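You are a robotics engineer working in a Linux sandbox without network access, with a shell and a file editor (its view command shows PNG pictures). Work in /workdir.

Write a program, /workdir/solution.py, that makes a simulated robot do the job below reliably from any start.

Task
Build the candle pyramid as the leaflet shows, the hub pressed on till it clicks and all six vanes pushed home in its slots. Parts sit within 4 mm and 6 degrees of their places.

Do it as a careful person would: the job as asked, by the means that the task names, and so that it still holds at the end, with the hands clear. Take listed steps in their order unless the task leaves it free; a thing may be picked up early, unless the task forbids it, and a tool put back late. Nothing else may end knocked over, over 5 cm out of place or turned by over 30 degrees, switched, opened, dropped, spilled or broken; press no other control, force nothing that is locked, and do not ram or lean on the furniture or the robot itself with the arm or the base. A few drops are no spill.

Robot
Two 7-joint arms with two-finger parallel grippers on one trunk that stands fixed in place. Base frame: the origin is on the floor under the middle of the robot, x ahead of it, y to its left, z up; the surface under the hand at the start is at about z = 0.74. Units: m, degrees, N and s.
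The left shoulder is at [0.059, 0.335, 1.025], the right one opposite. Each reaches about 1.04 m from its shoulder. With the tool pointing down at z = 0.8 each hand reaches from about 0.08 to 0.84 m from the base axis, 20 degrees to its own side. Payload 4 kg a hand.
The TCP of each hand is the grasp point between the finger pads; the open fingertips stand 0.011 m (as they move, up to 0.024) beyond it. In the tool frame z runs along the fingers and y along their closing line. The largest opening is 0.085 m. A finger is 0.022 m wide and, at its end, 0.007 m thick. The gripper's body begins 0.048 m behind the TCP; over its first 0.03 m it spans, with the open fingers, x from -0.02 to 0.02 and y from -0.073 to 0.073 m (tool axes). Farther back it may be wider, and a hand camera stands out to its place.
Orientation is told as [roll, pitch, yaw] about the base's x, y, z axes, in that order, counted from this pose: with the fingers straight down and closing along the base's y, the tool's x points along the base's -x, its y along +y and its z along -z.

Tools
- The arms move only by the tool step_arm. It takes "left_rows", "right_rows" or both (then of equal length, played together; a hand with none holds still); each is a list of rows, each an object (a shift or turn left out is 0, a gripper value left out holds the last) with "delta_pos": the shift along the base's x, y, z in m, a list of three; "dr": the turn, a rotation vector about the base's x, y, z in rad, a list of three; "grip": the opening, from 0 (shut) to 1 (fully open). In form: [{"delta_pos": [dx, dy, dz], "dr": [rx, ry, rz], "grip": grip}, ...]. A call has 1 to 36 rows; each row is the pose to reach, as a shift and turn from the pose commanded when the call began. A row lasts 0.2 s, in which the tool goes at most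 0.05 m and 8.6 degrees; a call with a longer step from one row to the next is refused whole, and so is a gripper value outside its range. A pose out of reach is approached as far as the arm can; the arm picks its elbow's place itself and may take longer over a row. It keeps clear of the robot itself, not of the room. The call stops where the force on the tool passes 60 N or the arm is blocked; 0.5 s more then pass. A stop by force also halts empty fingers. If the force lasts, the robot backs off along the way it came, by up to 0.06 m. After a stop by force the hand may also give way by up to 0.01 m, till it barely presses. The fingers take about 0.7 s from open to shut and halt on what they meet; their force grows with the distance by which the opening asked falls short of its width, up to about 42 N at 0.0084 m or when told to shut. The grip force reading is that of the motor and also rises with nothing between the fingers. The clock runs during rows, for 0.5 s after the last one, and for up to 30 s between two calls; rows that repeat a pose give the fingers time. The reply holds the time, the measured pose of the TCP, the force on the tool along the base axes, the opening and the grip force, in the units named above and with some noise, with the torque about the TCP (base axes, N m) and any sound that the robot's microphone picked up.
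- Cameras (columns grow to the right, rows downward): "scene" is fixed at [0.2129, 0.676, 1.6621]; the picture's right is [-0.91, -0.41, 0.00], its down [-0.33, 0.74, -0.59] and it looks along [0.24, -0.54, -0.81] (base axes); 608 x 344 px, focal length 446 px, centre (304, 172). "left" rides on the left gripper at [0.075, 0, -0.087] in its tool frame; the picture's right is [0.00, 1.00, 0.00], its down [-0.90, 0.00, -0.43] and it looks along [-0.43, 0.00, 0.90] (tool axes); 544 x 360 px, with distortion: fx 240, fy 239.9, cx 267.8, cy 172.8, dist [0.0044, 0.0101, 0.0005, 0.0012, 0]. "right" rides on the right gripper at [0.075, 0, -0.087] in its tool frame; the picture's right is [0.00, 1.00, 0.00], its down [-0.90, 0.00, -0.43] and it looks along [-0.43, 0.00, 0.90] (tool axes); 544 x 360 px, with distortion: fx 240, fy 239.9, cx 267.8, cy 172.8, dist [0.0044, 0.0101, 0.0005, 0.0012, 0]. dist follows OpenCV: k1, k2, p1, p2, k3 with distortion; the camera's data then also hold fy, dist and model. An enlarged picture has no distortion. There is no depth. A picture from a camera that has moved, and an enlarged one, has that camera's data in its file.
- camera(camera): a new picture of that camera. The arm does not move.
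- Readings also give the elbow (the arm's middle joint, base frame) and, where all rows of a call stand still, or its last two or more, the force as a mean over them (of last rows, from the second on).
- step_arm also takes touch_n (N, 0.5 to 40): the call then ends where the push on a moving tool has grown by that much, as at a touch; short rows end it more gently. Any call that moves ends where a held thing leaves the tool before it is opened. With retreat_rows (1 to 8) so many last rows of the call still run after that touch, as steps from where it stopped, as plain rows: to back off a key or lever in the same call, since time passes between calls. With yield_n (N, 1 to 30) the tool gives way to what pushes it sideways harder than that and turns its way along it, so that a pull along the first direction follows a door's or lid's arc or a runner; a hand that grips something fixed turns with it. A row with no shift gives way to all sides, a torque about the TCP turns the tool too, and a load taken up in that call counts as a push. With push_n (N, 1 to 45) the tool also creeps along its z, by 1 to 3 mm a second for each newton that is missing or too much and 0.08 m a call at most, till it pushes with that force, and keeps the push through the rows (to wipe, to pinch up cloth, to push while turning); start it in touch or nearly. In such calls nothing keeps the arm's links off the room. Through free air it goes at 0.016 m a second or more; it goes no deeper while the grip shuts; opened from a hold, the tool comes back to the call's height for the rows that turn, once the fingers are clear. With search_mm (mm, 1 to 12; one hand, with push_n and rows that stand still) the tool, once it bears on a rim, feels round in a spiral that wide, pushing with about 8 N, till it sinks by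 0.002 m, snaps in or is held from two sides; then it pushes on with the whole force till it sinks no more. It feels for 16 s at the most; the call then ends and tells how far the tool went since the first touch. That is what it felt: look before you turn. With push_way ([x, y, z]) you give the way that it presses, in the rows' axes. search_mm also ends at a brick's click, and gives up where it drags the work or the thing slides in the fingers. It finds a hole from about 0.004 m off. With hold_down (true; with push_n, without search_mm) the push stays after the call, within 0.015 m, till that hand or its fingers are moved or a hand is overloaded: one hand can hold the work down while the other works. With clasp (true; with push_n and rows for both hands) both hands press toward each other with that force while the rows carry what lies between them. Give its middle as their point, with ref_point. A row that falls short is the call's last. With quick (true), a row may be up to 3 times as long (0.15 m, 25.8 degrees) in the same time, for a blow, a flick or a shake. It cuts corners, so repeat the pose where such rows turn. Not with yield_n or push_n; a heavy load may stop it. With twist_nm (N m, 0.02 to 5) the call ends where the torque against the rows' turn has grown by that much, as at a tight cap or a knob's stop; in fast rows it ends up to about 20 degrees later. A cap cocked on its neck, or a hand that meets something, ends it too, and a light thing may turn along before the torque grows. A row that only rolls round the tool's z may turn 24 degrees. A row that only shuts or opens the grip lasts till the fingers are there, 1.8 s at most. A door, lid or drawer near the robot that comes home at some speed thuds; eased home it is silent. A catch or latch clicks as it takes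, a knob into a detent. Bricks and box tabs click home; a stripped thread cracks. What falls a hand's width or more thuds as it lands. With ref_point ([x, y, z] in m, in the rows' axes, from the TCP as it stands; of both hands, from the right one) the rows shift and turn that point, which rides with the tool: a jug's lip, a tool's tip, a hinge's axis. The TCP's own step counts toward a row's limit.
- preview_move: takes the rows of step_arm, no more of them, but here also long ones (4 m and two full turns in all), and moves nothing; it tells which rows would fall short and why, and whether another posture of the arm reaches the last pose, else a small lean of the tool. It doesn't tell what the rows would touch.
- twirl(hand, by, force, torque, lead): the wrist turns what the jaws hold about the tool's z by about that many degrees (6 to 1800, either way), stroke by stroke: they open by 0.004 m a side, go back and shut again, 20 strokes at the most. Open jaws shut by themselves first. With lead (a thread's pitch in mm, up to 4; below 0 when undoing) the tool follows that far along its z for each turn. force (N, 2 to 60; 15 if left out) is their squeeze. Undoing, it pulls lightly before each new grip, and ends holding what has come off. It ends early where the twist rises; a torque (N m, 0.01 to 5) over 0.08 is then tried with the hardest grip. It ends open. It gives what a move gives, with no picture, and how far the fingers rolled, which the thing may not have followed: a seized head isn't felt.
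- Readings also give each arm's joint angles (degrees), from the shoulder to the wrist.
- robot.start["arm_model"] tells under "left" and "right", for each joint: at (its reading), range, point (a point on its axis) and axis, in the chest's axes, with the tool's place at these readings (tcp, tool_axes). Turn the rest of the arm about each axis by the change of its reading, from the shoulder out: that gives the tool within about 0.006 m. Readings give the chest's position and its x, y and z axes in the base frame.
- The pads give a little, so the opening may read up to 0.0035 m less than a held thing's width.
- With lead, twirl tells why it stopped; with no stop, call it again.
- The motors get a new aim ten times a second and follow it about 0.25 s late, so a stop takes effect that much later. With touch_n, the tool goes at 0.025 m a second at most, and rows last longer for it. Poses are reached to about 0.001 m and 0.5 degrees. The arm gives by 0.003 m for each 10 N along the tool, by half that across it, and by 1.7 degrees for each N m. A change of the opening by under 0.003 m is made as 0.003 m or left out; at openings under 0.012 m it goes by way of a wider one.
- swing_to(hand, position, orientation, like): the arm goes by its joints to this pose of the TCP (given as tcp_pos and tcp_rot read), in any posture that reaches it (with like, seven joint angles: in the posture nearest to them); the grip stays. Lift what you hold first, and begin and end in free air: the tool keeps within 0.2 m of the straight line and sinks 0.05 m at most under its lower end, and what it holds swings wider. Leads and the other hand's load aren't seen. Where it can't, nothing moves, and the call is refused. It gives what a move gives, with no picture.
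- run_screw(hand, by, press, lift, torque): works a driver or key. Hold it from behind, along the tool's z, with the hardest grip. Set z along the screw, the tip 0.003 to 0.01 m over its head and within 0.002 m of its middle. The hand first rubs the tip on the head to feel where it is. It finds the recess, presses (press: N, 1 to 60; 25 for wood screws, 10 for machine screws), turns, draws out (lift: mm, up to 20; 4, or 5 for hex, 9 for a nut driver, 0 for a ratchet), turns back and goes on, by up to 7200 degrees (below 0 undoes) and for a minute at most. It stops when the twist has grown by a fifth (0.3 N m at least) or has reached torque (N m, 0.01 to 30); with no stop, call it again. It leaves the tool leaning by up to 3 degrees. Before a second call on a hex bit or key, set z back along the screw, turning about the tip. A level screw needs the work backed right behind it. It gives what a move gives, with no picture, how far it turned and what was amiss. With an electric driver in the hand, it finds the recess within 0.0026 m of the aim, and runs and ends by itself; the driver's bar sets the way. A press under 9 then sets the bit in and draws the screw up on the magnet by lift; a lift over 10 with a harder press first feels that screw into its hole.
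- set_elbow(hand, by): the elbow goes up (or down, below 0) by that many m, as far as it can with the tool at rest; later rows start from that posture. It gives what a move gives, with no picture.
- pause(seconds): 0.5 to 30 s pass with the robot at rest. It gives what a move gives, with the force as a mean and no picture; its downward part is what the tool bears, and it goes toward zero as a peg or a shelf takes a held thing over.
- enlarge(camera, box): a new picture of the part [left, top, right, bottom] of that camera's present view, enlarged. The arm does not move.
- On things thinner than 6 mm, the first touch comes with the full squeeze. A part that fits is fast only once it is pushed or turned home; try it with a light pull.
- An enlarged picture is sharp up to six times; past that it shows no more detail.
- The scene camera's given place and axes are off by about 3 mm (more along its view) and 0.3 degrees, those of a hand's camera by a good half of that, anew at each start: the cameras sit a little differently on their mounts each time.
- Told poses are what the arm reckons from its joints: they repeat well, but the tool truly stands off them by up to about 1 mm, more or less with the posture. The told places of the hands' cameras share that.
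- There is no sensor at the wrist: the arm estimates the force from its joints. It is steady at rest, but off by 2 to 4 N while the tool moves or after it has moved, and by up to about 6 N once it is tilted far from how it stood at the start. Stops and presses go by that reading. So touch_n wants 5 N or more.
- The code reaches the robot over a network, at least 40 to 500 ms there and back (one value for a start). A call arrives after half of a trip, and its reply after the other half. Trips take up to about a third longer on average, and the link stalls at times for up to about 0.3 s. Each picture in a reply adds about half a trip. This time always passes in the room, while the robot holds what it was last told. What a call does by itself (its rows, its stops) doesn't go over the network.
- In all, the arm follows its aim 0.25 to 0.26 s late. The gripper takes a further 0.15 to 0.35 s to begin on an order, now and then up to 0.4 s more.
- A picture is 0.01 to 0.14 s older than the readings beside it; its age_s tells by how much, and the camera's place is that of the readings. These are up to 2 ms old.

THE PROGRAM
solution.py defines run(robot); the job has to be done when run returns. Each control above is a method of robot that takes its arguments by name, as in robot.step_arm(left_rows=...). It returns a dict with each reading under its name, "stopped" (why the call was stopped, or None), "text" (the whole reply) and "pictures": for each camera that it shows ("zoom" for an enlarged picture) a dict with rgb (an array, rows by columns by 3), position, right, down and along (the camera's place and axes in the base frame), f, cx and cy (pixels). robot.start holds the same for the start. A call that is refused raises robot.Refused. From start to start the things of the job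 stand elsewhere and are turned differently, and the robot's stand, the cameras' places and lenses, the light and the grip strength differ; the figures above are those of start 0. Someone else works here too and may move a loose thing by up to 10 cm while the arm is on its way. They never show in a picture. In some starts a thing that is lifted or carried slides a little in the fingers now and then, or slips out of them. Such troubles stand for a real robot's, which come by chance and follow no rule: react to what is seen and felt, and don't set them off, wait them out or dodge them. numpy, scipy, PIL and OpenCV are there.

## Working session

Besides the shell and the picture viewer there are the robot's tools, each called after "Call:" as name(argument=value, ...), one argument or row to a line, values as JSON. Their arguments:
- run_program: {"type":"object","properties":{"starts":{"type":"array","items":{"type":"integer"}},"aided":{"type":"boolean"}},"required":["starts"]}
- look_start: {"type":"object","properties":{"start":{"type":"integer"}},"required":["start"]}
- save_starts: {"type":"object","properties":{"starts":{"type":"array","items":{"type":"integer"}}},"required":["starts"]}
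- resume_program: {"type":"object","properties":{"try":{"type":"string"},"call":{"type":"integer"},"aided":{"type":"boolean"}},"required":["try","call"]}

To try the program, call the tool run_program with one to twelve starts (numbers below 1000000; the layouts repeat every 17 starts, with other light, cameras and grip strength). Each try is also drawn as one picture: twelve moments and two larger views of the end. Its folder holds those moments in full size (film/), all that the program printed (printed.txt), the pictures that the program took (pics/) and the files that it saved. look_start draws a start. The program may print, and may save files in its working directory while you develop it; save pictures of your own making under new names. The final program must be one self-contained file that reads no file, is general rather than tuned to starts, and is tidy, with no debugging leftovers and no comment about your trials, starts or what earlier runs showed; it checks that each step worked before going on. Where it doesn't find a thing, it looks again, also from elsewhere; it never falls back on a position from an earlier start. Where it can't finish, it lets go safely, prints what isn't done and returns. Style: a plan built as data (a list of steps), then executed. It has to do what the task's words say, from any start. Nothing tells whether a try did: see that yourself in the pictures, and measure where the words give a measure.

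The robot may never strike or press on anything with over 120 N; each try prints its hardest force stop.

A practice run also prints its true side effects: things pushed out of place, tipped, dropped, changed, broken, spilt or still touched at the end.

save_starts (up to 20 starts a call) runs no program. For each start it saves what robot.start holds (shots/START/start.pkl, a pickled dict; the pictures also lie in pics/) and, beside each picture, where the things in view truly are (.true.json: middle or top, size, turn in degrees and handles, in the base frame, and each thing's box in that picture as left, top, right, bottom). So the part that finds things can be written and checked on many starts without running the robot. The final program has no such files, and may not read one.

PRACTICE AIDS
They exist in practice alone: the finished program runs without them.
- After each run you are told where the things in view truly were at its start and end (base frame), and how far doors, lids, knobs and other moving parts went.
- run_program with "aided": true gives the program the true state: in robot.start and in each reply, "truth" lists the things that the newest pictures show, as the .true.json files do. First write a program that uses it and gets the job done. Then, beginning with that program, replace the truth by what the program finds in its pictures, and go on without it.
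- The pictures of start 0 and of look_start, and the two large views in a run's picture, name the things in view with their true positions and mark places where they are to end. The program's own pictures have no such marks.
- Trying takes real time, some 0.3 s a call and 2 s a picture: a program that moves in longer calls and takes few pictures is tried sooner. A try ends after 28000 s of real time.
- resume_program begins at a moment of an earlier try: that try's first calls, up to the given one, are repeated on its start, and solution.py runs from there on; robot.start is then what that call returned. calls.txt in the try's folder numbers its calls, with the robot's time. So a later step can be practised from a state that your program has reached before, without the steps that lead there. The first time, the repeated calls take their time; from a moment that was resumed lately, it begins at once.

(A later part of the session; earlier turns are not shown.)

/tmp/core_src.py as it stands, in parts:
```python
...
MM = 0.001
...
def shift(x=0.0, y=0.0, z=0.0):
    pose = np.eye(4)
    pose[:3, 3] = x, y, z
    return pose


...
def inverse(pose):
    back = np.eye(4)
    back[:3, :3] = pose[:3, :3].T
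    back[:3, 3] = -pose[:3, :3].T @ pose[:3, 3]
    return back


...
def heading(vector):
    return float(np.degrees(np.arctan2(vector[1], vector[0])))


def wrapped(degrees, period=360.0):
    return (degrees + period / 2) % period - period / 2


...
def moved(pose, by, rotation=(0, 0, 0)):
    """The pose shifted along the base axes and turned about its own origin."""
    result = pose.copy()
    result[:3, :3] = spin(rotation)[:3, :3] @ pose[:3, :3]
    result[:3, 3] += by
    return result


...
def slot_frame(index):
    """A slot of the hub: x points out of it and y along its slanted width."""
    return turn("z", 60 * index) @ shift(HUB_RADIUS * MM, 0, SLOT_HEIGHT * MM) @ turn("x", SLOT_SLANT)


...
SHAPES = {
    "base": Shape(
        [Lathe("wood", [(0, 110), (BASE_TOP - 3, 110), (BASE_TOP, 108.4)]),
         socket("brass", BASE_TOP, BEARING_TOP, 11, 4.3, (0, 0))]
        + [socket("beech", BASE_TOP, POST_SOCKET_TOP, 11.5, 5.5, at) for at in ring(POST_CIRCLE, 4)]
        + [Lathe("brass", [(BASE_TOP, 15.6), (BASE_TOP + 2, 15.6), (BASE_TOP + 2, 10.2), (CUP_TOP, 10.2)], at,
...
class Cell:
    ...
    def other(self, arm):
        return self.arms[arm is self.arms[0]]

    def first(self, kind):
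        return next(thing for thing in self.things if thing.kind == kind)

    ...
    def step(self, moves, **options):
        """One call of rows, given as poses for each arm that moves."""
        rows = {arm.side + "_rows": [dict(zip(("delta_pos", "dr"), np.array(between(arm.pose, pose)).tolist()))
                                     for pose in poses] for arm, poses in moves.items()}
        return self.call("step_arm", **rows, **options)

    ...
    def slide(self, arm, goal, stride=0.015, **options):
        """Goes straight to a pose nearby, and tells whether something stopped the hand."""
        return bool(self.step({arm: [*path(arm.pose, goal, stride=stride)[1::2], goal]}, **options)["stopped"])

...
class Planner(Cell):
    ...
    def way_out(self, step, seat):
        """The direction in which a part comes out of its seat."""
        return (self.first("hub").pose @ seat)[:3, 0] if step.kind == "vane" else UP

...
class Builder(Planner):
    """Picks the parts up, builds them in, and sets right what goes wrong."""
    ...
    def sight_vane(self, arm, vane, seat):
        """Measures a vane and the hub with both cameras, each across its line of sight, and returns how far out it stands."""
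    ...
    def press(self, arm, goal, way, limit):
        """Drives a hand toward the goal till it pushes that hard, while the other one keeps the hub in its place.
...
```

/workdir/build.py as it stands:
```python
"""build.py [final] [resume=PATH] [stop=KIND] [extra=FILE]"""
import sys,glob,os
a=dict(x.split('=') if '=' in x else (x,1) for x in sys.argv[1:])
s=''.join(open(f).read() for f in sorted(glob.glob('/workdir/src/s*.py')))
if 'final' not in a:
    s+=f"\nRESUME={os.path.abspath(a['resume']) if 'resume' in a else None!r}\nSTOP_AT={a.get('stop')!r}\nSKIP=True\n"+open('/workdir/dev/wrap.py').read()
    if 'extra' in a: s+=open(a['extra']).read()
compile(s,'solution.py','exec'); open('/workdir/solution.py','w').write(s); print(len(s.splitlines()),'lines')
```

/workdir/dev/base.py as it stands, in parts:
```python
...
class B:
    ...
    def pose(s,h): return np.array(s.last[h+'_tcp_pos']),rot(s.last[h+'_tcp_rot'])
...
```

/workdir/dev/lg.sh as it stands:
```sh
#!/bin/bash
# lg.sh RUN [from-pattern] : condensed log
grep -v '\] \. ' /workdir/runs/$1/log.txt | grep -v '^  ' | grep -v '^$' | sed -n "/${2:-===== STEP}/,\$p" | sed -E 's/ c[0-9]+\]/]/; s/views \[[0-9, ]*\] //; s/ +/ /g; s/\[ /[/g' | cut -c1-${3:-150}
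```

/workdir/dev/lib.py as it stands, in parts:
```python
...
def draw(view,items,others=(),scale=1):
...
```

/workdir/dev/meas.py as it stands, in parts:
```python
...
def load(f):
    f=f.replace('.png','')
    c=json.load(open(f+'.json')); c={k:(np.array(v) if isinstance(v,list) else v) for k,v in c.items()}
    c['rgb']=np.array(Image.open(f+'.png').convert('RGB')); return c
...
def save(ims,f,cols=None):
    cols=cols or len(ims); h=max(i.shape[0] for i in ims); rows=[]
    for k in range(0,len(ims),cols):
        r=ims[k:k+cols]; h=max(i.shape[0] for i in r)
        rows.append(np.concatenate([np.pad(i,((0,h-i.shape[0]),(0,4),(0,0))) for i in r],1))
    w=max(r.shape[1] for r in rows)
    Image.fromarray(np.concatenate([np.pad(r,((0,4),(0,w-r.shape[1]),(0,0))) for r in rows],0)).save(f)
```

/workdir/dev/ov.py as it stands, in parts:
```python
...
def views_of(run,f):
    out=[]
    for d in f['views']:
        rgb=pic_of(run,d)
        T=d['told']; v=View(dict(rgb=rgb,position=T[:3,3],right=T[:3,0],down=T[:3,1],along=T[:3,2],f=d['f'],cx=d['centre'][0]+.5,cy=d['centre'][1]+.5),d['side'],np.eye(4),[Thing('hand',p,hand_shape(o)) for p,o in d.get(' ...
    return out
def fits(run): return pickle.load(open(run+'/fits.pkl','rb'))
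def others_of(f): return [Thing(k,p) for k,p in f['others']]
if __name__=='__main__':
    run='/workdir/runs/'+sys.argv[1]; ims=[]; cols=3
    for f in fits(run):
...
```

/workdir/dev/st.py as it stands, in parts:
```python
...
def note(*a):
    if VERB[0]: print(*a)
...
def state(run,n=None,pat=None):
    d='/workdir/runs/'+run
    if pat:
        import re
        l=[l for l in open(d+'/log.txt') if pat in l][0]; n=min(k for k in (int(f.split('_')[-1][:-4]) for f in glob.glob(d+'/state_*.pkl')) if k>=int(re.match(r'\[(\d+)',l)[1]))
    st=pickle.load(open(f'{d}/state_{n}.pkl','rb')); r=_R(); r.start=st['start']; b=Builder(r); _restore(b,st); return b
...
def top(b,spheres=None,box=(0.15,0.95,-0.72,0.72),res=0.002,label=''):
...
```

View /workdir/pics/m.png

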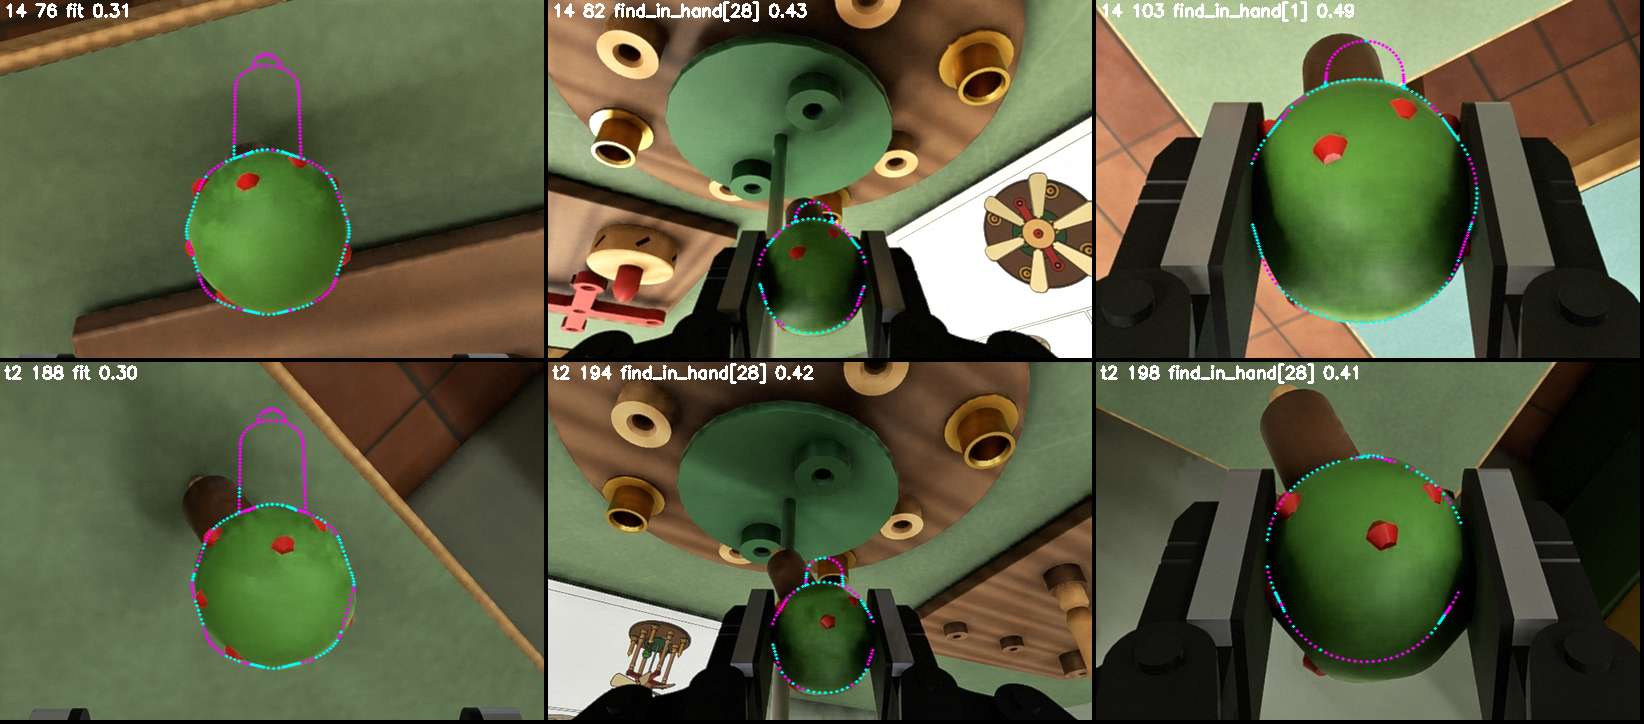

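```bash
cd /workdir && for s in 3 15; do echo == $s; dev/lg.sh 020_start$s 'STEP vane' 140 | head -42; done
```

```text
== 3
[318 583s] ===== STEP vane
[318 583s] GRASP right vane [387.08 -325.99 762.55] tilt 90.0@157 yaw -112.9 lean 18 vs axis 90
[321 590s] fit vane q 0.91 n 131 moved [-0.81 1.72 -0.44] [0.92 0.36 -0.18] -> [386.37 -324.2 762.77] tilt 89.3@157 yaw -112.9
[328 603s] gauge_rotor[10] hub q 0.79 n 71 moved [0. 0.03 0.12] [-0.04 -0.05 -5.87] -> [495. 5.85 947.76] tilt 0.2@88 yaw 147.2
[337 614s] fit hub q 0.88 n 378 moved [0.41 0.21 -0.16] [0.04 0.14 -1.02] -> [495.34 6.09 947.6 ] tilt 0.3@44 yaw 137.0
[340 618s] fit hub q 0.88 n 282 moved [-0.04 -0.03 -0. ] [-0.02 0.11 0.03] -> [495.26 6.05 947.59] tilt 0.4@34 yaw 137.0
[340 618s] find_in_hand[1] vane q 0.61 n 204 moved [-0.66 0.05 0.11] [-0.5 0.18 1.18] -> [482.52 -43.64 958.15] tilt 44.8@168 yaw -101.7
[340 618s] fit vane q 0.66 n 127 moved [0.01 0.11 0.01] [-0.04 0.02 -0.02] -> [482.55 -43.53 958.13] tilt 44.8@167 yaw -101.7
[340 618s] fit hub q 0.86 n 213 moved [-0.04 -0.02 -0.11] [0.01 -0. -0. ] -> [495.22 6.03 947.49] tilt 0.4@33 yaw 137.0
[340 618s] fit vane q 0.51 n 81 moved [-0.35 -0.02 0.16] [-0.01 -0. -0.01] -> [482.19 -43.67 958.31] tilt 44.8@167 yaw -101.7
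[340 618s] fit hub q 0.94 n 69 moved [0.41 -0.48 0.6 ] [0.06 0.02 0.03] -> [495.66 5.59 948.2 ] tilt 0.3@24 yaw 137.0
[340 618s] vane rel [38.29 -1.92 0.07] [0.05 0.54 1.28]
[343 619s] fit hub q 0.85 n 311 moved [0.09 0.16 0.14] [-0.03 0.05 0.26] -> [495.33 6.19 947.73] tilt 0.4@34 yaw 137.3
[343 619s] find_in_hand[1] vane q 0.70 n 219 moved [0.26 0.37 0.02] [-0.14 0.04 -0.11] -> [488.12 -26.46 960.45] tilt 44.5@166 yaw -103.3
[343 619s] fit vane q 0.73 n 147 moved [0.09 0.01 -0.11] [-0.05 -0. -0.03] -> [488.24 -26.45 960.29] tilt 44.5@166 yaw -103.4
[343 619s] fit hub q 0.85 n 226 moved [-0.16 -0.13 -0.21] [0.01 -0.01 -0.01] -> [495.17 6.07 947.53] tilt 0.4@34 yaw 137.3
[343 619s] fit vane q 0.64 n 73 moved [-0.17 -0.33 -0.06] [0.05 0.01 0.04] -> [487.91 -26.78 960.44] tilt 44.4@166 yaw -103.3
[343 619s] fit hub q 0.90 n 84 moved [0.5 -0.19 0.62] [0.01 0.03 -0.03] -> [495.81 6.01 948.35] tilt 0.4@30 yaw 137.3
[343 619s] vane rel [20.73 0.58 0.33] [-0.26 -0.56 -0.32]
[344 620s] press 27.8 mm 0.0 N side 0.0 hub [0. 0. 0.] snap
[345 621s] press 25.7 mm 1.3 N side 0.9 hub [-0.4 -0.9 0. ] snap
[346 622s] press 24.4 mm 5.2 N side 2.5 hub [-0.6 0.4 -0.1] snap
[347 623s] press 23.8 mm 9.2 N side 2.3 hub [0.3 0.8 -0.1] snap
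[348 624s] press 22.9 mm 14.0 N side 3.0 hub [1.2 1.6 -0.3] snap
[349 625s] press 22.7 mm 18.7 N side 3.9 hub [1. 1.7 -0.3] snap
[350 626s] press 22.1 mm 24.6 N side 3.2 hub [1. 2.2 -0.1] snap
[351 627s] press 21.1 mm 26.6 N side 3.0 hub [1.2 1.7 -0.2] snap
[352 628s] press 19.1 mm 27.2 N side 2.3 hub [1.3 -0.5 -0.2] snap
[353 629s] press 16.5 mm 27.3 N side 2.1 hub [0. -0.4 0. ] snap
[354 630s] press 14.2 mm 27.4 N side 2.1 hub [-0.1 -1. 0. ] snap
[355 631s] press 11.9 mm 27.8 N side 0.8 hub [-0.1 -1.3 0. ] snap
[356 632s] press 9.8 mm 28.5 N side 1.1 hub [-1.1 -0.9 -0.1] snap
[357 633s] press 7.2 mm 28.5 N side 0.9 hub [-0.7 -1.3 -0.1] snap
[358 634s] press 5.3 mm 28.7 N side 1.9 hub [-1.2 -2. 0. ] snap
[359 635s] press -8.3 mm 16.3 N side 7.7 hub [-3. -7.5 2.3] snap
[360 636s] eased [-0.2 -0.1 -1.3] [1.3 0.6 -2.6] [-4.2 -7.3 1.6]
[362 636s] fit hub q 0.14 n 430 moved [-1.91 -1.75 0.02] [0.12 -0.4 -0.35] -> [493.59 4.49 947.75] tilt 0.1@115 yaw 136.9
[362 636s] TROUBLE the hub is not where it was | in sight_vane < start_vane < slot_in < carry_out < work < run <
[362 636s] RECOVER
[368 650s] ===== STEP vane
[371 656s] TROUBLE the hub is not where it was | in gauge_rotor < take_knob < slot_in < carry_out < work < run <
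[371 656s] gauge_rotor[1] hub q 0.08 n 373 moved [2.19 1.31 0. ] [0. 0.02 0.04] -> [497.51 7.51 947.73] tilt 0.4@32 yaw 137.3
== 15
[341 690s] ===== STEP vane
[341 690s] GRASP right vane [458.65 -285.9 762.69] tilt 90.0@-171 yaw -80.9 lean 18 vs axis 90
[344 696s] fit vane q 0.92 n 129 moved [-1.16 -1.01 -0.64] [0.22 0.33 -0.14] -> [457.57 -286.86 762.3 ] tilt 89.7@-171 yaw -81.0
[352 711s] gauge_rotor[10] hub q 0.69 n 75 moved [0.03 0.1 0.15] [0. 0.04 -0.68] -> [544.4 30.22 949.55] tilt 0.1@11 yaw 152.7
[361 723s] fit hub q 0.83 n 376 moved [1.05 0.13 -0.19] [-0.12 0.31 0.04] -> [545.32 30.3 949.36] tilt 0.4@16 yaw 138.5
[365 730s] fit hub q 0.76 n 284 moved [-0.28 0.1 -0.03] [-0.13 0.13 -0.64] -> [544.98 30.35 949.33] tilt 0.6@24 yaw 137.9
[365 730s] find_in_hand[1] vane q 0.65 n 207 moved [-0.34 -1.18 1.57] [-0.5 -0.09 0.35] -> [497.34 12.78 963.11] tilt 45.4@108 yaw -161.1
[365 730s] fit vane q 0.65 n 126 moved [0.11 -0.08 0.04] [0.01 0.02 -0. ] -> [497.45 12.7 963.13] tilt 45.4@108 yaw -161.1
[365 730s] fit hub q 0.78 n 212 moved [0.31 -0.1 -0.06] [0. -0. 0.02] -> [545.3 30.25 949.27] tilt 0.6@24 yaw 137.9
[365 730s] fit vane q 0.65 n 81 moved [-0.35 0.09 0.49] [-0.03 0.04 -0.05] -> [497. 12.82 963.55] tilt 45.5@108 yaw -161.1
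[365 730s] fit hub q 0.74 n 72 moved [-0.6 -0.05 0.22] [-0.04 -0. 0.04] -> [544.39 30.29 949.55] tilt 0.6@27 yaw 137.9
[365 730s] vane rel [37.8 2.67 -0.21] [0.38 0.67 0.81]
[368 732s] fit hub q 0.77 n 307 moved [-0.17 0.02 0.03] [0.04 0.05 0.18] -> [544.79 30.39 949.36] tilt 0.6@19 yaw 138.0
[368 732s] find_in_hand[1] vane q 0.72 n 269 moved [0.2 -0.16 -0.02] [0.03 0.16 0.04] -> [512.45 20.75 961.79] tilt 45.0@108 yaw -161.9
[368 732s] fit vane q 0.71 n 146 moved [0.07 -0.38 -0.38] [-0.01 -0.01 -0.02] -> [512.53 20.36 961.41] tilt 45.0@108 yaw -161.9
[368 732s] fit hub q 0.79 n 221 moved [0.45 -0.07 -0.01] [0. 0.01 0.02] -> [545.24 30.31 949.35] tilt 0.6@19 yaw 138.1
[368 732s] fit vane q 0.71 n 80 moved [-0.2 0.3 -0.04] [0.02 -0.02 0.01] -> [512.25 21.05 961.77] tilt 44.9@108 yaw -161.9
[368 732s] fit hub q 0.73 n 83 moved [-0.64 -0.1 0.19] [-0.02 -0.01 0.02] -> [544.15 30.28 949.56] tilt 0.6@21 yaw 138.1
[368 732s] vane rel [20.89 -0.26 0.91] [-0.06 0.08 0.01]
[369 734s] press 27.9 mm 0.0 N side 0.0 hub [0. 0. 0.] snap
[370 735s] press 25.2 mm -0.8 N side 1.1 hub [-0.6 0.2 0. ] snap
[371 736s] press 24.6 mm 3.0 N side 2.5 hub [-0.6 1. 0.2] snap
[372 738s] press 23.0 mm 7.2 N side 1.8 hub [1.1 1.7 -0.3] snap
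[373 739s] press 22.6 mm 11.3 N side 2.3 hub [1.3 1.4 -0.3] snap
[374 740s] press 22.5 mm 16.0 N side 1.8 hub [0.8 1.1 -0.1] snap
[375 741s] press 21.5 mm 18.7 N side 2.3 hub [0.8 0.2 0.6] snap
[376 742s] press 18.2 mm 18.3 N side 3.1 hub [-0.2 -0.3 0.8] snap
[377 743s] press 15.8 mm 18.4 N side 2.8 hub [-0.6 -0.6 0.8] snap
[378 744s] press 12.9 mm 19.1 N side 2.8 hub [-1. -0.7 0.5] snap
[379 746s] press 9.4 mm 20.4 N side 2.1 hub [-1.3 0. 0.1] snap
[380 746s] press 6.2 mm 19.8 N side 1.6 hub [-1.2 -0.2 0.1] snap
[381 748s] press 3.5 mm 19.3 N side 3.3 hub [-0.8 0.1 0.1] snap
[382 749s] press 0.3 mm 20.0 N side 4.2 hub [-0.5 -0.4 0.2] snap
[383 750s] eased [-1.7 -0.1 -1.6] [-1.8 -1.1 1.7] [-0.7 -0.5 0.2]
[385 750s] fit hub q 0.69 n 405 moved [-0.62 -0.42 0.04] [0.07 -0.41 -0.56] -> [544.34 29.99 949.41] tilt 0.2@38 yaw 137.5
[385 750s] find_in_hand[28] vane q 0.30 n 185 moved [-1.53 2.19 -2.26] [-0.01 -0.42 -0.45] -> [537.48 29.67 958.66] tilt 45.1@107 yaw -162.4
[385 750s] fit vane q 0.18 n 127 moved [-0.09 0.12 -0.02] [0. -0.01 -0.02] -> [537.4 29.77 958.65] tilt 45.1@107 yaw -162.5
[385 750s] fit hub q 0.78 n 262 moved [0.27 -0.17 -0.16] [0. -0.01 0.03] -> [544.62 29.82 949.24] tilt 0.2@39 yaw 137.5
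[385 750s] fit vane q 0.62 n 56 moved [-0.08 0.32 -0.11] [-0.01 0.02 -0.03] -> [537.41 29.96 958.53] tilt 45.1@107 yaw -162.5
[385 750s] fit hub q 0.57 n 141 moved [-0.5 0.02 0.31] [0.01 -0.03 0. ] -> [543.85 30.01 949.71] tilt 0.2@41 yaw 137.5
[385 750s] vane rel [-6.36 -3.21 -0.75] [-0.02 0.01 0.09]
[389 756s] fit hub q 0.79 n 331 moved [-0.19 -0.07 -0.03] [0.02 -0.09 -0.01] -> [544.19 29.93 949.37] tilt 0.1@56 yaw 137.5
```

```bash
cd /workdir/dev && python3 - <<'E'
from ov import *
ims=[]
for run,calls in (('020_start3',(343,362)),('020_start15',(368,385))):
    run='/workdir/runs/'+run
    for c in calls:
        F=[f for f in fits(run) if f['call']==c and len(f['views'])==2]
        for v in views_of(run,F[0]):
            im=draw(v,[(SHAPES[f['kind']],f['pose']) for f in F],others_of(F[0])); cv2.putText(im,f"{run[-2:]} {v.n}",(4,16),0,0.55,(255,255,255),2); ims.append(im)
save(ims,'/workdir/pics/m.png',4)
E
```

```text
(no output)
```

View /workdir/pics/m.png

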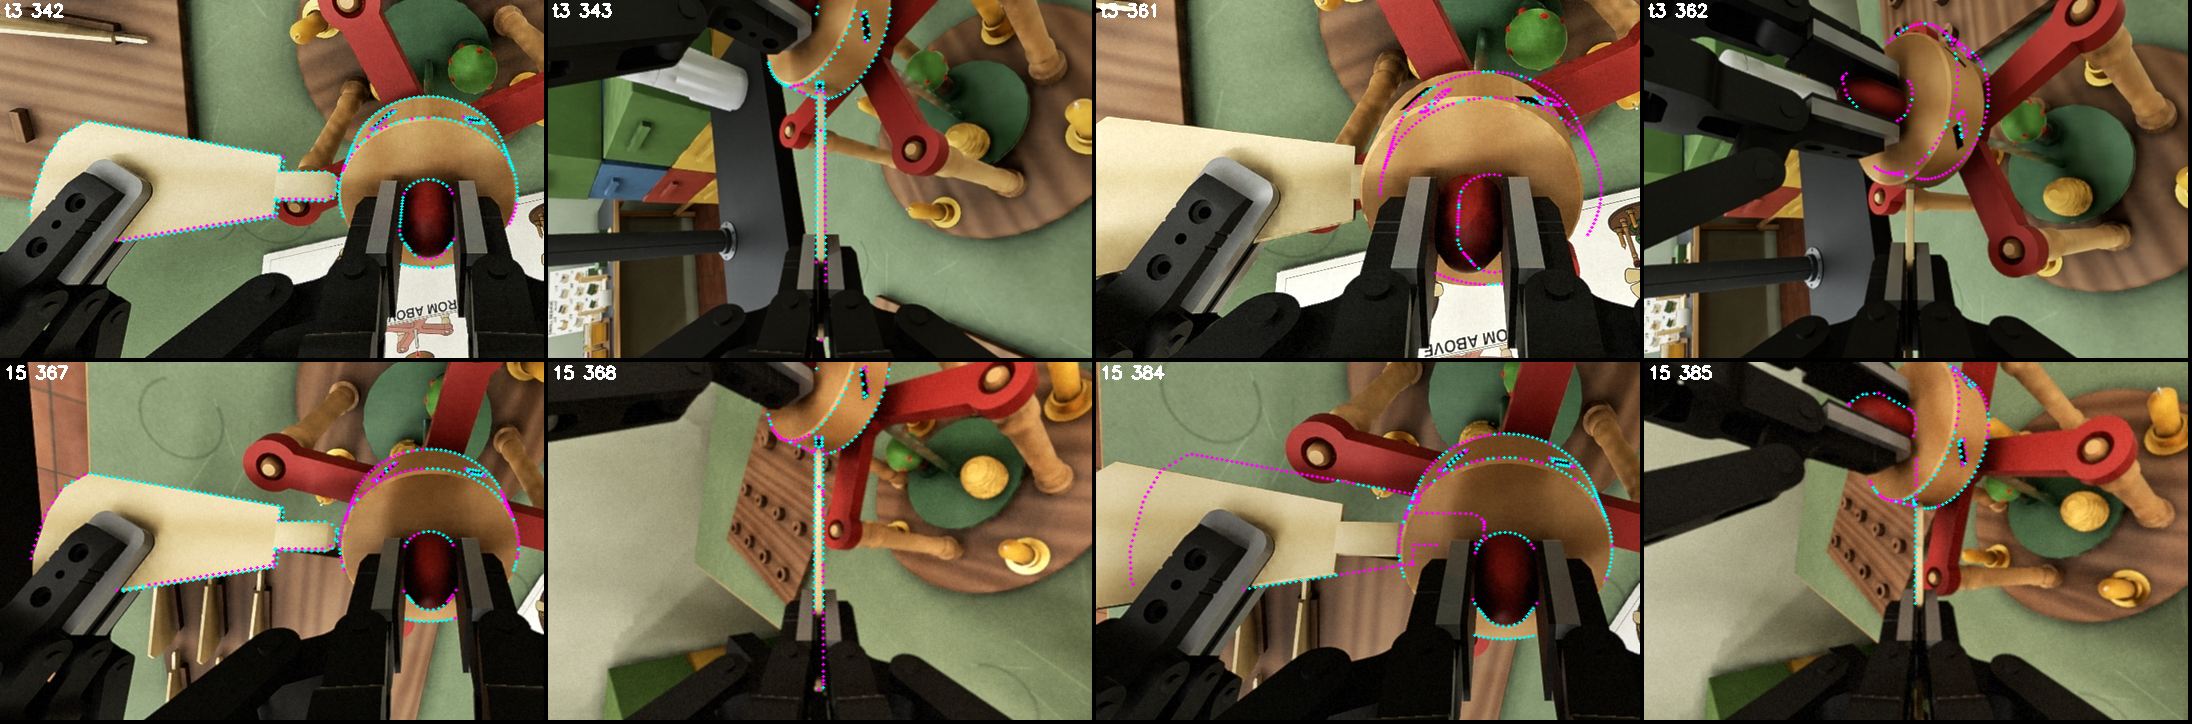

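```bash
cd /workdir && for r in 018_start0 019_start0 020_start15; do echo == $r; python3 - <<E
import re
out=[]
for l in open('runs/$r/log.txt'):
    b=l.split('] ',1)[-1]
    n=[float(x) for x in re.findall(r'-?\d+\.?\d*',b)]
    if b.startswith('vane rel'): out.append('\n rel '+' '.join('%.1f'%x for x in n)+' |')
    elif b.startswith('press'): out.append('%.0f:%.0f'%(n[0],n[1]))
    elif b.startswith('TROUBLE'): out.append('\n'+b[:50].strip())
print(' '.join(out)[:2600])
E
done; grep -h 'grasp_force' runs/020_start*/calls.txt | head -3; head -c 600 runs/020_start15/calls.txt
```

```text
== 018_start0

 rel 36.0 -2.0 0.9 -0.1 0.6 0.4 | 
 rel 21.1 0.1 0.1 -0.2 0.0 -0.1 | 29:0 26:0 25:6 23:8 22:13 18:9 15:11 14:12 12:15 11:19 8:17 7:22 7:26 6:28 
 rel -0.3 -0.9 -0.8 0.4 -1.3 -0.3 | 
 rel -0.0 -1.0 -0.8 0.1 -1.3 -0.1 | 
TROUBLE the hub is not where it was 
TROUBLE the left hand did not get through: None
== 019_start0

 rel 38.5 -2.2 0.4 -0.0 0.1 0.6 | 
 rel 21.7 0.4 0.5 0.1 0.5 -0.0 | 29:0 26:-1 25:5 24:7 20:7 17:8 15:8 13:11 12:14 10:19 10:23 7:23 6:28 
 rel 0.1 -0.9 -0.9 0.5 -0.6 0.7 | 
 rel 0.2 -1.2 -0.9 0.4 -0.9 0.2 | 
 rel 38.5 -2.5 0.1 -0.4 -0.1 0.4 | 
 rel 21.4 -0.5 0.4 0.2 0.1 0.4 | 29:0 26:0 24:4 22:4 20:5 17:6 14:7 13:9 11:12 9:14 8:19 8:23 7:28 
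 rel 0.0 -0.9 -0.9 0.3 -1.3 0.1 | 
 rel 0.2 -1.1 -0.7 0.2 -1.1 -0.1 | 
 rel 39.1 -3.9 -0.2 0.7 0.4 1.1 | 
 rel 21.0 0.3 0.2 -0.4 -0.1 0.2 | 29:0 26:1 25:5 23:8 20:7 17:7 16:9 13:11 12:13 11:18 10:21 7:23 7:27 
 rel 0.2 -1.1 -0.9 -0.0 -1.2 0.2 | 
 rel 0.0 -1.0 -0.9 0.1 -1.2 0.2 | 
 rel 38.6 -2.2 0.2 0.6 0.2 1.1 | 
 rel 21.5 0.2 -0.2 0.6 -0.2 -0.1 | 29:0 26:1 25:3 24:7 23:11 19:11 16:12 14:13 13:16 12:21 12:25 12:28 
 rel 3.9 -0.9 -0.6 0.3 -0.7 0.4 | 
 rel 3.8 -0.8 -0.6 0.7 -0.1 0.6 | 12:0 11:6 11:8 10:14 10:20 10:26 10:31 10:36 
 rel 2.8 -0.6 -0.7 -0.2 -0.5 -0.7 | 16:0 15:4 14:8 12:10 9:11 9:15 8:20 8:28 7:34 6:36 6:43 6:47 
 rel 0.1 -0.9 -0.8 -0.2 -1.1 -0.1 | 
 rel 37.1 -3.0 0.5 0.1 -0.1 0.8 | 
 rel 20.8 1.1 -0.7 0.3 -0.0 -0.1 | 29:0 26:1 24:5 23:9 21:10 18:12 16:12 14:14 11:15 10:17 8:20 7:22 7:29 
 rel 0.4 -0.9 -0.8 0.2 -0.8 0.2 | 
 rel 0.6 -1.1 -0.8 0.4 -0.9 0.1 |
== 020_start15

TROUBLE the tree is not where it seemed to be | in 
 rel 37.8 2.7 -0.2 0.4 0.7 0.8 | 
 rel 20.9 -0.3 0.9 -0.1 0.1 0.0 | 28:0 25:-1 25:3 23:7 23:11 22:16 22:19 18:18 16:18 13:19 9:20 6:20 4:19 0:20 
 rel -6.4 -3.2 -0.8 -0.0 0.0 0.1 | 
TROUBLE the vane is not in its slot | in sight_van 
 rel 37.5 2.0 0.8 -0.1 0.3 -0.1 | 
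 rel 20.9 -0.3 -0.6 0.7 -0.2 -0.2 | 28:0 26:3 25:6 23:10 24:14 23:19 22:21 19:22 15:24 12:21 9:22 7:21 3:23 1:23 
TROUBLE the vane is not seen in the fingers | in f 
 rel 41.4 -9.5 -0.4 -0.0 -0.3 7.0 | 
 rel 21.3 2.2 0.2 -0.4 -0.4 -1.9 | 27:0 25:0 22:1 19:0 16:2 12:2 10:1 7:2 4:1 2:5 2:8 2:12 2:14 1:17 2:19 1:20 
TROUBLE the vane is not seen in the fingers | in f 
 rel 56.8 -44.0 -0.1 0.3 0.2 36.6 | 
 rel 27.2 -12.3 -2.9 0.9 -2.0 11.4 | 
 rel 25.8 -8.7 -2.6 0.9 -1.7 9.6 | 
 rel 23.5 -6.8 -1.9 0.9 -1.9 8.0 | 26:0 25:-1 23:-0 22:-1 21:-0 20:-1 19:-0 18:-1 16:-1 16:0 15:-0 14:0 12:-1 11:-1 10:-0 8:1 6:-1 5:-1 3:-2 2:-1 -1:-1 
TROUBLE step_arm was refused: row 1 steps farther 
TROUBLE the right hand finds no way out | in park 
TROUBLE swing_to was refused: it found no way ther 
TROUBLE swing_to was refused: it found no way ther 
TROUBLE swing_to was refused: it found no way ther
1 1.2 s step_arm
2 5.6 s swing_to
3 6.7 s step_arm
4 10.7 s swing_to
5 11.6 s step_arm
6 14.0 s step_arm
7 14.2 s enlarge
8 17.4 s step_arm
9 17.7 s enlarge
10 19.9 s step_arm
11 20.1 s enlarge
12 24.3 s step_arm
13 25.2 s step_arm
14 27.5 s step_arm
15 27.7 s enlarge
16 30.9 s step_arm
17 31.1 s enlarge
18 33.3 s step_arm
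19 33.6 s enlarge
20 37.8 s step_arm
21 46.0 s step_arm
22 46.2 s enlarge
23 50.4 s step_arm
24 50.6 s enlarge
25 53.4 s step_arm
26 53.6 s enlarge
27 57.8 s step_arm
28 58.0 s enlarge
29 62.2 s step_arm
30 66.4 s step_arm
31 66.6 s enlarge
32 70.8 s step_arm
33 71.0 s enlar
```

```bash
cd /workdir && python3 - <<'E'
import pickle,glob
for d in sorted(glob.glob('runs/0[12]*')):
    g=[]
    for f in glob.glob(d+'/state_*.pkl'):
        st=pickle.load(open(f,'rb')); r=st['reading']
        for h in('left','right'):
            if r[h+'_grasp_force']>5: g.append((h[0],r[h+'_grasp_force'],r[h+'_gripper_width']))
    if g: print(d,g[:4])
E
grep '^\[3[0-9][0-9] ' runs/020_start3/log.txt | grep '\] \. ' | grep '^\[35[789]' | cut -c1-220
```

```text
runs/014_start0 [('l', 41.9, 0.018), ('r', 36.6, 0.0031), ('l', 42.2, 0.018), ('r', 36.7, 0.0031)]
runs/015_start0 [('l', 42.6, 0.018), ('r', 37.3, 0.0031), ('l', 41.7, 0.018), ('r', 36.1, 0.0031)]
runs/016_start0 [('l', 41.4, 0.018), ('r', 37.1, 0.0031)]
runs/019_start0 [('r', 33.9, 0.0)]
runs/020_start14 [('r', 41.7, 0.0316), ('r', 41.6, 0.0316), ('r', 41.8, 0.0316), ('r', 41.8, 0.0316)]
runs/020_start15 [('l', 31.8, 0.018), ('r', 26.7, 0.0027), ('r', 26.9, 0.0027), ('r', 26.8, 0.0027)]
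runs/020_start2 [('l', 32.9, 0.0312), ('l', 32.5, 0.0312), ('l', 33.0, 0.0312), ('l', 33.1, 0.0312)]
runs/020_start3 [('r', 27.6, 0.0026), ('r', 27.6, 0.0026), ('r', 28.1, 0.0026), ('r', 27.8, 0.0026)]
[357 633s c56] . step_arm left 2   [0.4946, 0.0046, 0.9968] [-0.1, 0.2, -12.2] F [5.5, 25.0, 0.4] w 0.0175 q [ 20  38 -33  67  20  80 142] 
[357 633s c56] . step_arm right 2   [0.4873, -0.0924, 0.9719] [-48.8, 19.4, -124.2] F [-6.1, -26.9, 2.0] w 0.0026 q [-17  56 -48  70 -11  84  46] 
[358 634s c56] . step_arm left 2   [0.4941, 0.0039, 0.9969] [0.1, 0.1, -11.8] F [5.1, 24.9, 0.6] w 0.0175 q [ 20  38 -33  67  20  80 141] 
[358 634s c56] . step_arm right 2   [0.4868, -0.0904, 0.9714] [-48.6, 19.5, -124.4] F [-4.7, -27.5, 2.6] w 0.0026 q [-17  56 -48  71 -11  84  46] 
[359 635s c56] . step_arm left 2   [0.4923, -0.0016, 0.9992] [-0.5, 0.3, -12.8] F [1.4, 16.2, 3.2] w 0.0182 q [ 20  38 -33  66  20  81 142] 
[359 635s c56] . step_arm right 2   [0.4888, -0.0768, 0.9759] [-49.9, 20.1, -125.8] F [-0.2, -15.8, -6.0] w 0.0033 q [-16  56 -47  70 -12  83  45] 
```

```bash
cd /workdir
cat > dev/x6.py <<'E'

PATIENCE=1
def _exp(self, arm, step, seat):
    hub, vane, holder = self.first("hub"), arm.held, self.other(arm)
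    out = self.way_out(step, seat)
    note('seat y up', (hub.pose@seat)[2,1])
    for _ in range(2):
        self.sight_vane(arm, vane, seat); self.slide(arm, hub.pose @ seat @ shift(step.depth + 0.003) @ inverse(arm.grip))
    for dy,dz in [(0,0),(0,-.6),(0,.6),(0,-1.2),(0,1.2),(0,-1.8),(0,1.8),(0,-2.4),(-1,-.9),(-2,-.9),(-3,-.9),(1,-.9),(2,-.9)]:
        note('TRY',dy,dz)
        self.slide(arm, hub.pose @ seat @ shift(step.depth + 0.002,dy*MM,dz*MM) @ inverse(arm.grip))
        self.sight_vane(arm, vane, seat)
        start=arm.pose
        self.press(arm, moved(arm.pose,-out*0.011), -out, 9)
        self.sight_vane(arm, vane, seat)
        self.press(arm, moved(start,out*0.001), out, 16)
    raise SystemExit
Builder.start_vane=_exp
E
python3 build.py resume=runs/020_start15/state_341.pkl extra=dev/x6.py
cat > dev/vt.py <<'E'
import re,sys
for r in sys.argv[1:]:
  out=[]
  for l in open(f'/workdir/runs/{r}/log.txt'):
    b=l.split('] ',1)[-1]
    n=[float(x) for x in re.findall(r'-?\d+\.?\d*',b)]
    if b.startswith('vane rel'): out.append('('+' '.join('%.1f'%x for x in n[:3])+')')
    elif b.startswith('press'): out.append('%.0f:%.0f'%(n[0],n[1]))
    elif b.startswith(('TROUBLE','TRY','seat y','=====')): out.append('\n'+b[:50].strip())
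  print(' '.join(out)[:6000])
E
```

```text
2083 lines
```

Call:
resume_program(
  try="020_start15",
  call=341,
)

```text
start 15: the program ran to its end; ended at 905 s after 198 calls; force stops 0; side effects: advent hub is still touched; advent vane1 is still touched; picture: runs/021_start15/film.png
truly, at the start (base frame, m): pyramid base middle [0.544, 0.031, 0.758], turned -87.0 degrees; pyramid turntable middle [0.683, 0.423, 0.844], turned -91.0 degrees; skep figure middle [0.357, 0.044, 0.762], turned -148.0 degrees; apple tree figure middle [0.36, 0.105, 0.773], turned -12.0 degrees; turned post middle [0.495, 0.45, 0.844], turned -103.0 degrees; beeswax candle middle [0.413, 0.47, 0.79], turned -103.0 degrees; turned post middle [0.481, 0.388, 0.844], turned -103.0 degrees; beeswax candle middle [0.398, 0.407, 0.79], turned -103.0 degrees; turned post middle [0.466, 0.326, 0.844], turned -103.0 degrees; beeswax candle middle [0.383, 0.345, 0.79], turned -103.0 degrees; turned post middle [0.451, 0.263, 0.844], turned -103.0 degrees; beeswax candle middle [0.368, 0.283, 0.79], turned -103.0 degrees; pyramid cross middle [0.559, -0.301, 0.77], turned -81.0 degrees; pyramid vane middle [0.446, -0.216, 0.771], turned -81.0 degrees; pyramid vane middle [0.466, -0.339, 0.771], turned -81.0 degrees; pyramid vane middle [0.4, -0.223, 0.771], turned -81.0 degrees
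truly, at the end (base frame, m): pyramid base middle [0.545, 0.031, 0.758], turned -87.0 degrees; pyramid turntable middle [0.553, 0.038, 0.863], turned -103.0 degrees; skep figure middle [0.542, 0.005, 0.809], turned 168.0 degrees; apple tree figure middle [0.556, 0.064, 0.814], turned 34.0 degrees; turned post middle [0.547, 0.105, 0.845], turned -147.0 degrees; beeswax candle middle [0.604, 0.097, 0.793], turned -71.0 degrees; turned post middle [0.484, 0.033, 0.845], turned -57.0 degrees; beeswax candle middle [0.487, -0.036, 0.793], turned 108.0 degrees; turned post middle [0.619, 0.041, 0.845], turned -102.0 degrees; beeswax candle middle [0.479, 0.089, 0.794], turned 3.0 degrees; turned post middle [0.555, -0.031, 0.845], turned -85.0 degrees; beeswax candle middle [0.612, -0.028, 0.793], turned -86.0 degrees; pyramid cross middle [0.558, 0.043, 0.926], turned -87.0 degrees; pyramid vane middle [0.446, -0.216, 0.771], turned -81.0 degrees; pyramid vane middle [0.475, 0.021, 0.969], turned -166.0 degrees; pyramid vane middle [0.4, -0.223, 0.771], turned -81.0 degrees
```

```bash
cd /workdir && python3 dev/vt.py 021_start15
```

```text
===== STEP vane 
seat y up 0.7068399295929769 (38.4 3.7 0.4) (21.0 -0.1 0.2) 
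TRY 0 0 (19.0 0.2 -0.6) 11:0 8:-1 6:-0 3:1 -0:2 (6.2 0.1 0.4) 13:0 9:-0 6:0 3:0 0:-1 
TRY 0 -0.6 (21.1 1.1 -0.7) 11:0 8:1 6:3 6:6 5:11 (17.5 0.4 -1.2) 7:0 4:2 2:3 -1:3 
TRY 0 0.6 (19.6 -1.5 -1.0) 11:0 9:2 8:3 7:7 7:13 (17.6 -0.8 -1.4) 5:0 2:-0 1:-1 
TRY 0 -1.2 (20.6 0.6 0.1) 11:0 8:1 5:-0 3:2 -0:3 (8.0 0.3 0.7) 12:0 9:4 5:2 2:0 1:2 
TRY 0 1.2 (20.2 -0.4 1.4) 11:0 8:-0 5:2 3:1 -0:0 (7.5 -0.0 0.7) 12:0 9:-0 6:1 3:1 0:2 
TRY 0 -1.8 (21.0 0.5 -2.4) 11:0 8:1 7:5 6:11 (17.6 0.2 -2.2) 6:0 3:1 0:1 
TRY 0 1.8 (19.5 1.2 2.2) 11:0 9:2 8:7 7:10 (17.1 0.5 2.3) 4:0 1:1 
TRY 0 -2.4 (20.7 0.7 -1.4) 11:0 8:-1 8:3 6:7 6:11 (17.5 -0.1 -1.8) 6:0 3:1 0:2 
TRY -1 -0.9 (21.5 -0.5 -1.4) 11:0 8:0 6:4 6:8 6:13 (17.5 -1.5 -0.5) 6:0 3:1 0:2 
TRY -2 -0.9 (20.9 -1.9 -2.1) 11:0 8:-0 8:4 7:10 (19.1 -2.0 -1.9) 5:0 2:0 0:1 
TRY -3 -0.9 (20.6 -3.0 -1.5) 11:0 8:2 8:6 7:10 (17.7 -2.9 -1.0) 5:0 2:2 -1:3 
TRY 1 -0.9 (20.8 1.7 -0.9) 11:0 8:1 7:7 7:9 6:14 (17.7 0.3 -1.0) 6:0 3:-1 0:-1 
TRY 2 -0.9 (20.1 3.2 -1.4) 11:0 8:2 8:6 8:10 (17.2 2.3 -0.4) 4:0 2:1 -1:2
```

```bash
cd /workdir/dev && python3 - <<'E'
from ov import *
for run in ('019_start0','021_start15'):
    F=fits('/workdir/runs/'+run); calls=sorted({f['call'] for f in F})
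    for c in calls:
        G=[f for f in F if f['call']==c]
        if len(G)>=6 and G[-1]['kind']=='hub':
            h,v=G[-6],G[-5]; rel=inverse(h['pose'])@v['pose']; r=np.hypot(*rel[:2,3])*1000
            if r<24:
                mouth=rel@shift((31-r)*MM)
                print(run[:3],c,'r %.1f tip z %.2f mouth z %.2f ang %.2f'%(r,rel[2,3]*1000,mouth[2,3]*1000,wrapped(heading(mouth[:3,3]),60)),'y up %.2f'%rel[2,1],'pitch %.1f'%np.degrees(rel[2,0]),'q %.2f %.2f'%(h['q'],v['q']),h['views'][0]['side'])
E
```

```text
019 412 r 13.0 tip z 11.78 mouth z 12.05 ang -0.65 y up 0.71 pitch 0.9 q 0.73 0.78 left
019 416 r 13.3 tip z 11.69 mouth z 11.94 ang -0.51 y up 0.71 pitch 0.8 q 0.79 0.78 left
019 460 r 13.1 tip z 11.69 mouth z 11.99 ang -0.68 y up 0.71 pitch 1.0 q 0.71 0.80 left
019 464 r 13.3 tip z 11.79 mouth z 12.03 ang -0.97 y up 0.71 pitch 0.8 q 0.77 0.78 left
019 508 r 13.1 tip z 11.48 mouth z 11.81 ang -0.74 y up 0.71 pitch 1.0 q 0.68 0.78 left
019 512 r 13.3 tip z 11.60 mouth z 11.90 ang -0.70 y up 0.71 pitch 1.0 q 0.73 0.79 left
019 555 r 16.8 tip z 11.87 mouth z 12.07 ang -0.56 y up 0.71 pitch 0.8 q 0.72 0.78 left
019 559 r 17.0 tip z 11.89 mouth z 12.00 ang -0.21 y up 0.72 pitch 0.5 q 0.76 0.69 left
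019 573 r 15.1 tip z 12.69 mouth z 12.65 ang -0.40 y up 0.70 pitch -0.1 q 0.76 0.60 left
019 590 r 12.9 tip z 12.18 mouth z 12.39 ang -0.10 y up 0.70 pitch 0.7 q 0.70 0.57 left
019 634 r 13.4 tip z 11.59 mouth z 11.82 ang 0.04 y up 0.71 pitch 0.7 q 0.69 0.70 left
019 638 r 13.7 tip z 11.74 mouth z 11.95 ang -0.62 y up 0.71 pitch 0.7 q 0.73 0.73 left
021 379 r 18.9 tip z 12.30 mouth z 12.37 ang -0.38 y up 0.71 pitch 0.3 q 0.76 0.70 left
021 421 r 20.9 tip z 12.35 mouth z 12.34 ang -0.45 y up 0.71 pitch -0.0 q 0.72 0.73 left
021 436 r 20.3 tip z 12.51 mouth z 12.47 ang -0.54 y up 0.71 pitch -0.2 q 0.74 0.72 left
```

```bash
cd /workdir/dev && python3 - <<'E'
from ov import *
import re
for run in ('021_start15','019_start0','020_start3','020_start15'):
    F=fits('/workdir/runs/'+run); calls=sorted({f['call'] for f in F})
    fused={int(re.match(r'\[(\d+)',l)[1]):l.split('vane rel')[1].split(']')[0] for l in open('/workdir/runs/'+run+'/log.txt') if 'vane rel' in l}
    for c in calls:
        G=[f for f in F if f['call']==c]
        if len(G)>=6 and G[-1]['kind']=='hub' and c in fused:
            h,v=G[-6],G[-5]; rel=inverse(h['pose'])@v['pose']; k=int(round(heading(rel[:3,3])/60)); s=inverse(slot_frame(k)@shift(-18*MM))@rel
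            if s[0,3]<0.025 and not(run[:3]=='019' and s[0,3]<0.01): print(run[:3],c,'joint',(s[:3,3]*1000).round(1),'fused',fused[c])
E
```

```text
021 368 joint [20.9 -0.2  0. ] fused  [20.96 -0.13  0.18
021 372 joint [18.8  0.1 -0.6] fused  [19.04  0.17 -0.59
021 379 joint [5.9 0.3 0.4] fused  [6.19 0.15 0.37
021 387 joint [21.   1.  -0.8] fused  [21.09  1.14 -0.73
021 394 joint [17.1  0.4 -1.2] fused  [17.49  0.39 -1.17
021 401 joint [19.3 -1.3 -0.8] fused  [19.6  -1.48 -0.99
021 408 joint [17.3 -0.8 -1.4] fused  [17.62 -0.8  -1.36
021 414 joint [20.4  0.5  0. ] fused  [20.56  0.62  0.12
021 421 joint [7.9 0.2 0.6] fused  [7.99 0.28 0.65
021 429 joint [20.  -0.4  1.3] fused  [20.21 -0.36  1.44
021 436 joint [7.3 0.2 0.8] fused  [ 7.55 -0.04  0.73
021 444 joint [20.8  0.3 -2.5] fused  [20.97  0.5  -2.44
021 450 joint [17.3  0.2 -2.3] fused  [17.56  0.24 -2.24
021 456 joint [19.1  1.2  2.2] fused  [19.46  1.21  2.18
021 462 joint [16.9  0.4  2.3] fused  [17.06  0.51  2.33
021 467 joint [20.3  0.7 -1.5] fused  [20.71  0.66 -1.43
021 474 joint [17.2 -0.1 -1.7] fused  [17.53 -0.11 -1.8 
021 480 joint [21.5 -0.6 -1.6] fused  [21.53 -0.53 -1.4 
021 487 joint [17.2 -1.5 -0.5] fused  [17.48 -1.48 -0.45
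021 493 joint [20.4 -1.9 -2.2] fused  [20.89 -1.91 -2.14
021 499 joint [18.5 -2.  -2. ] fused  [19.05 -1.98 -1.93
021 505 joint [20.3 -3.  -1.5] fused  [20.56 -2.96 -1.52
021 511 joint [17.2 -2.9 -0.9] fused  [17.66 -2.91 -0.98
021 517 joint [20.7  1.7 -0.9] fused  [20.8   1.67 -0.94
021 524 joint [17.4  0.4 -0.9] fused  [17.74  0.31 -0.97
021 530 joint [20.   3.2 -1.5] fused  [20.08  3.19 -1.42
021 536 joint [17.2  2.3 -0.6] fused  [17.24  2.31 -0.44
019 396 joint [21.7  1.2  1. ] fused  [21.71  0.43  0.47
019 444 joint [21.5  0.3  1.3] fused  [21.45 -0.53  0.43
019 492 joint [21.1  1.   0.8] fused  [21.01  0.29  0.19
019 540 joint [21.5  1.   0.8] fused  [21.48  0.17 -0.16
019 618 joint [20.8  1.9  0.5] fused  [20.79  1.06 -0.68
020 343 joint [20.5  0.6  0.5] fused  [20.73  0.58  0.33
020 368 joint [20.9 -0.4  0.8] fused  [20.89 -0.26  0.91
020 385 joint [-6.3 -3.  -0.6] fused  [-6.36 -3.21 -0.75
020 420 joint [20.9 -0.3 -0.6] fused  [20.92 -0.31 -0.58
020 457 joint [23.1 13.6 -0.2] fused  [21.28  2.17  0.21
020 506 joint [20.7 11.8 -1.6] fused  [23.54 -6.79 -1.88
```

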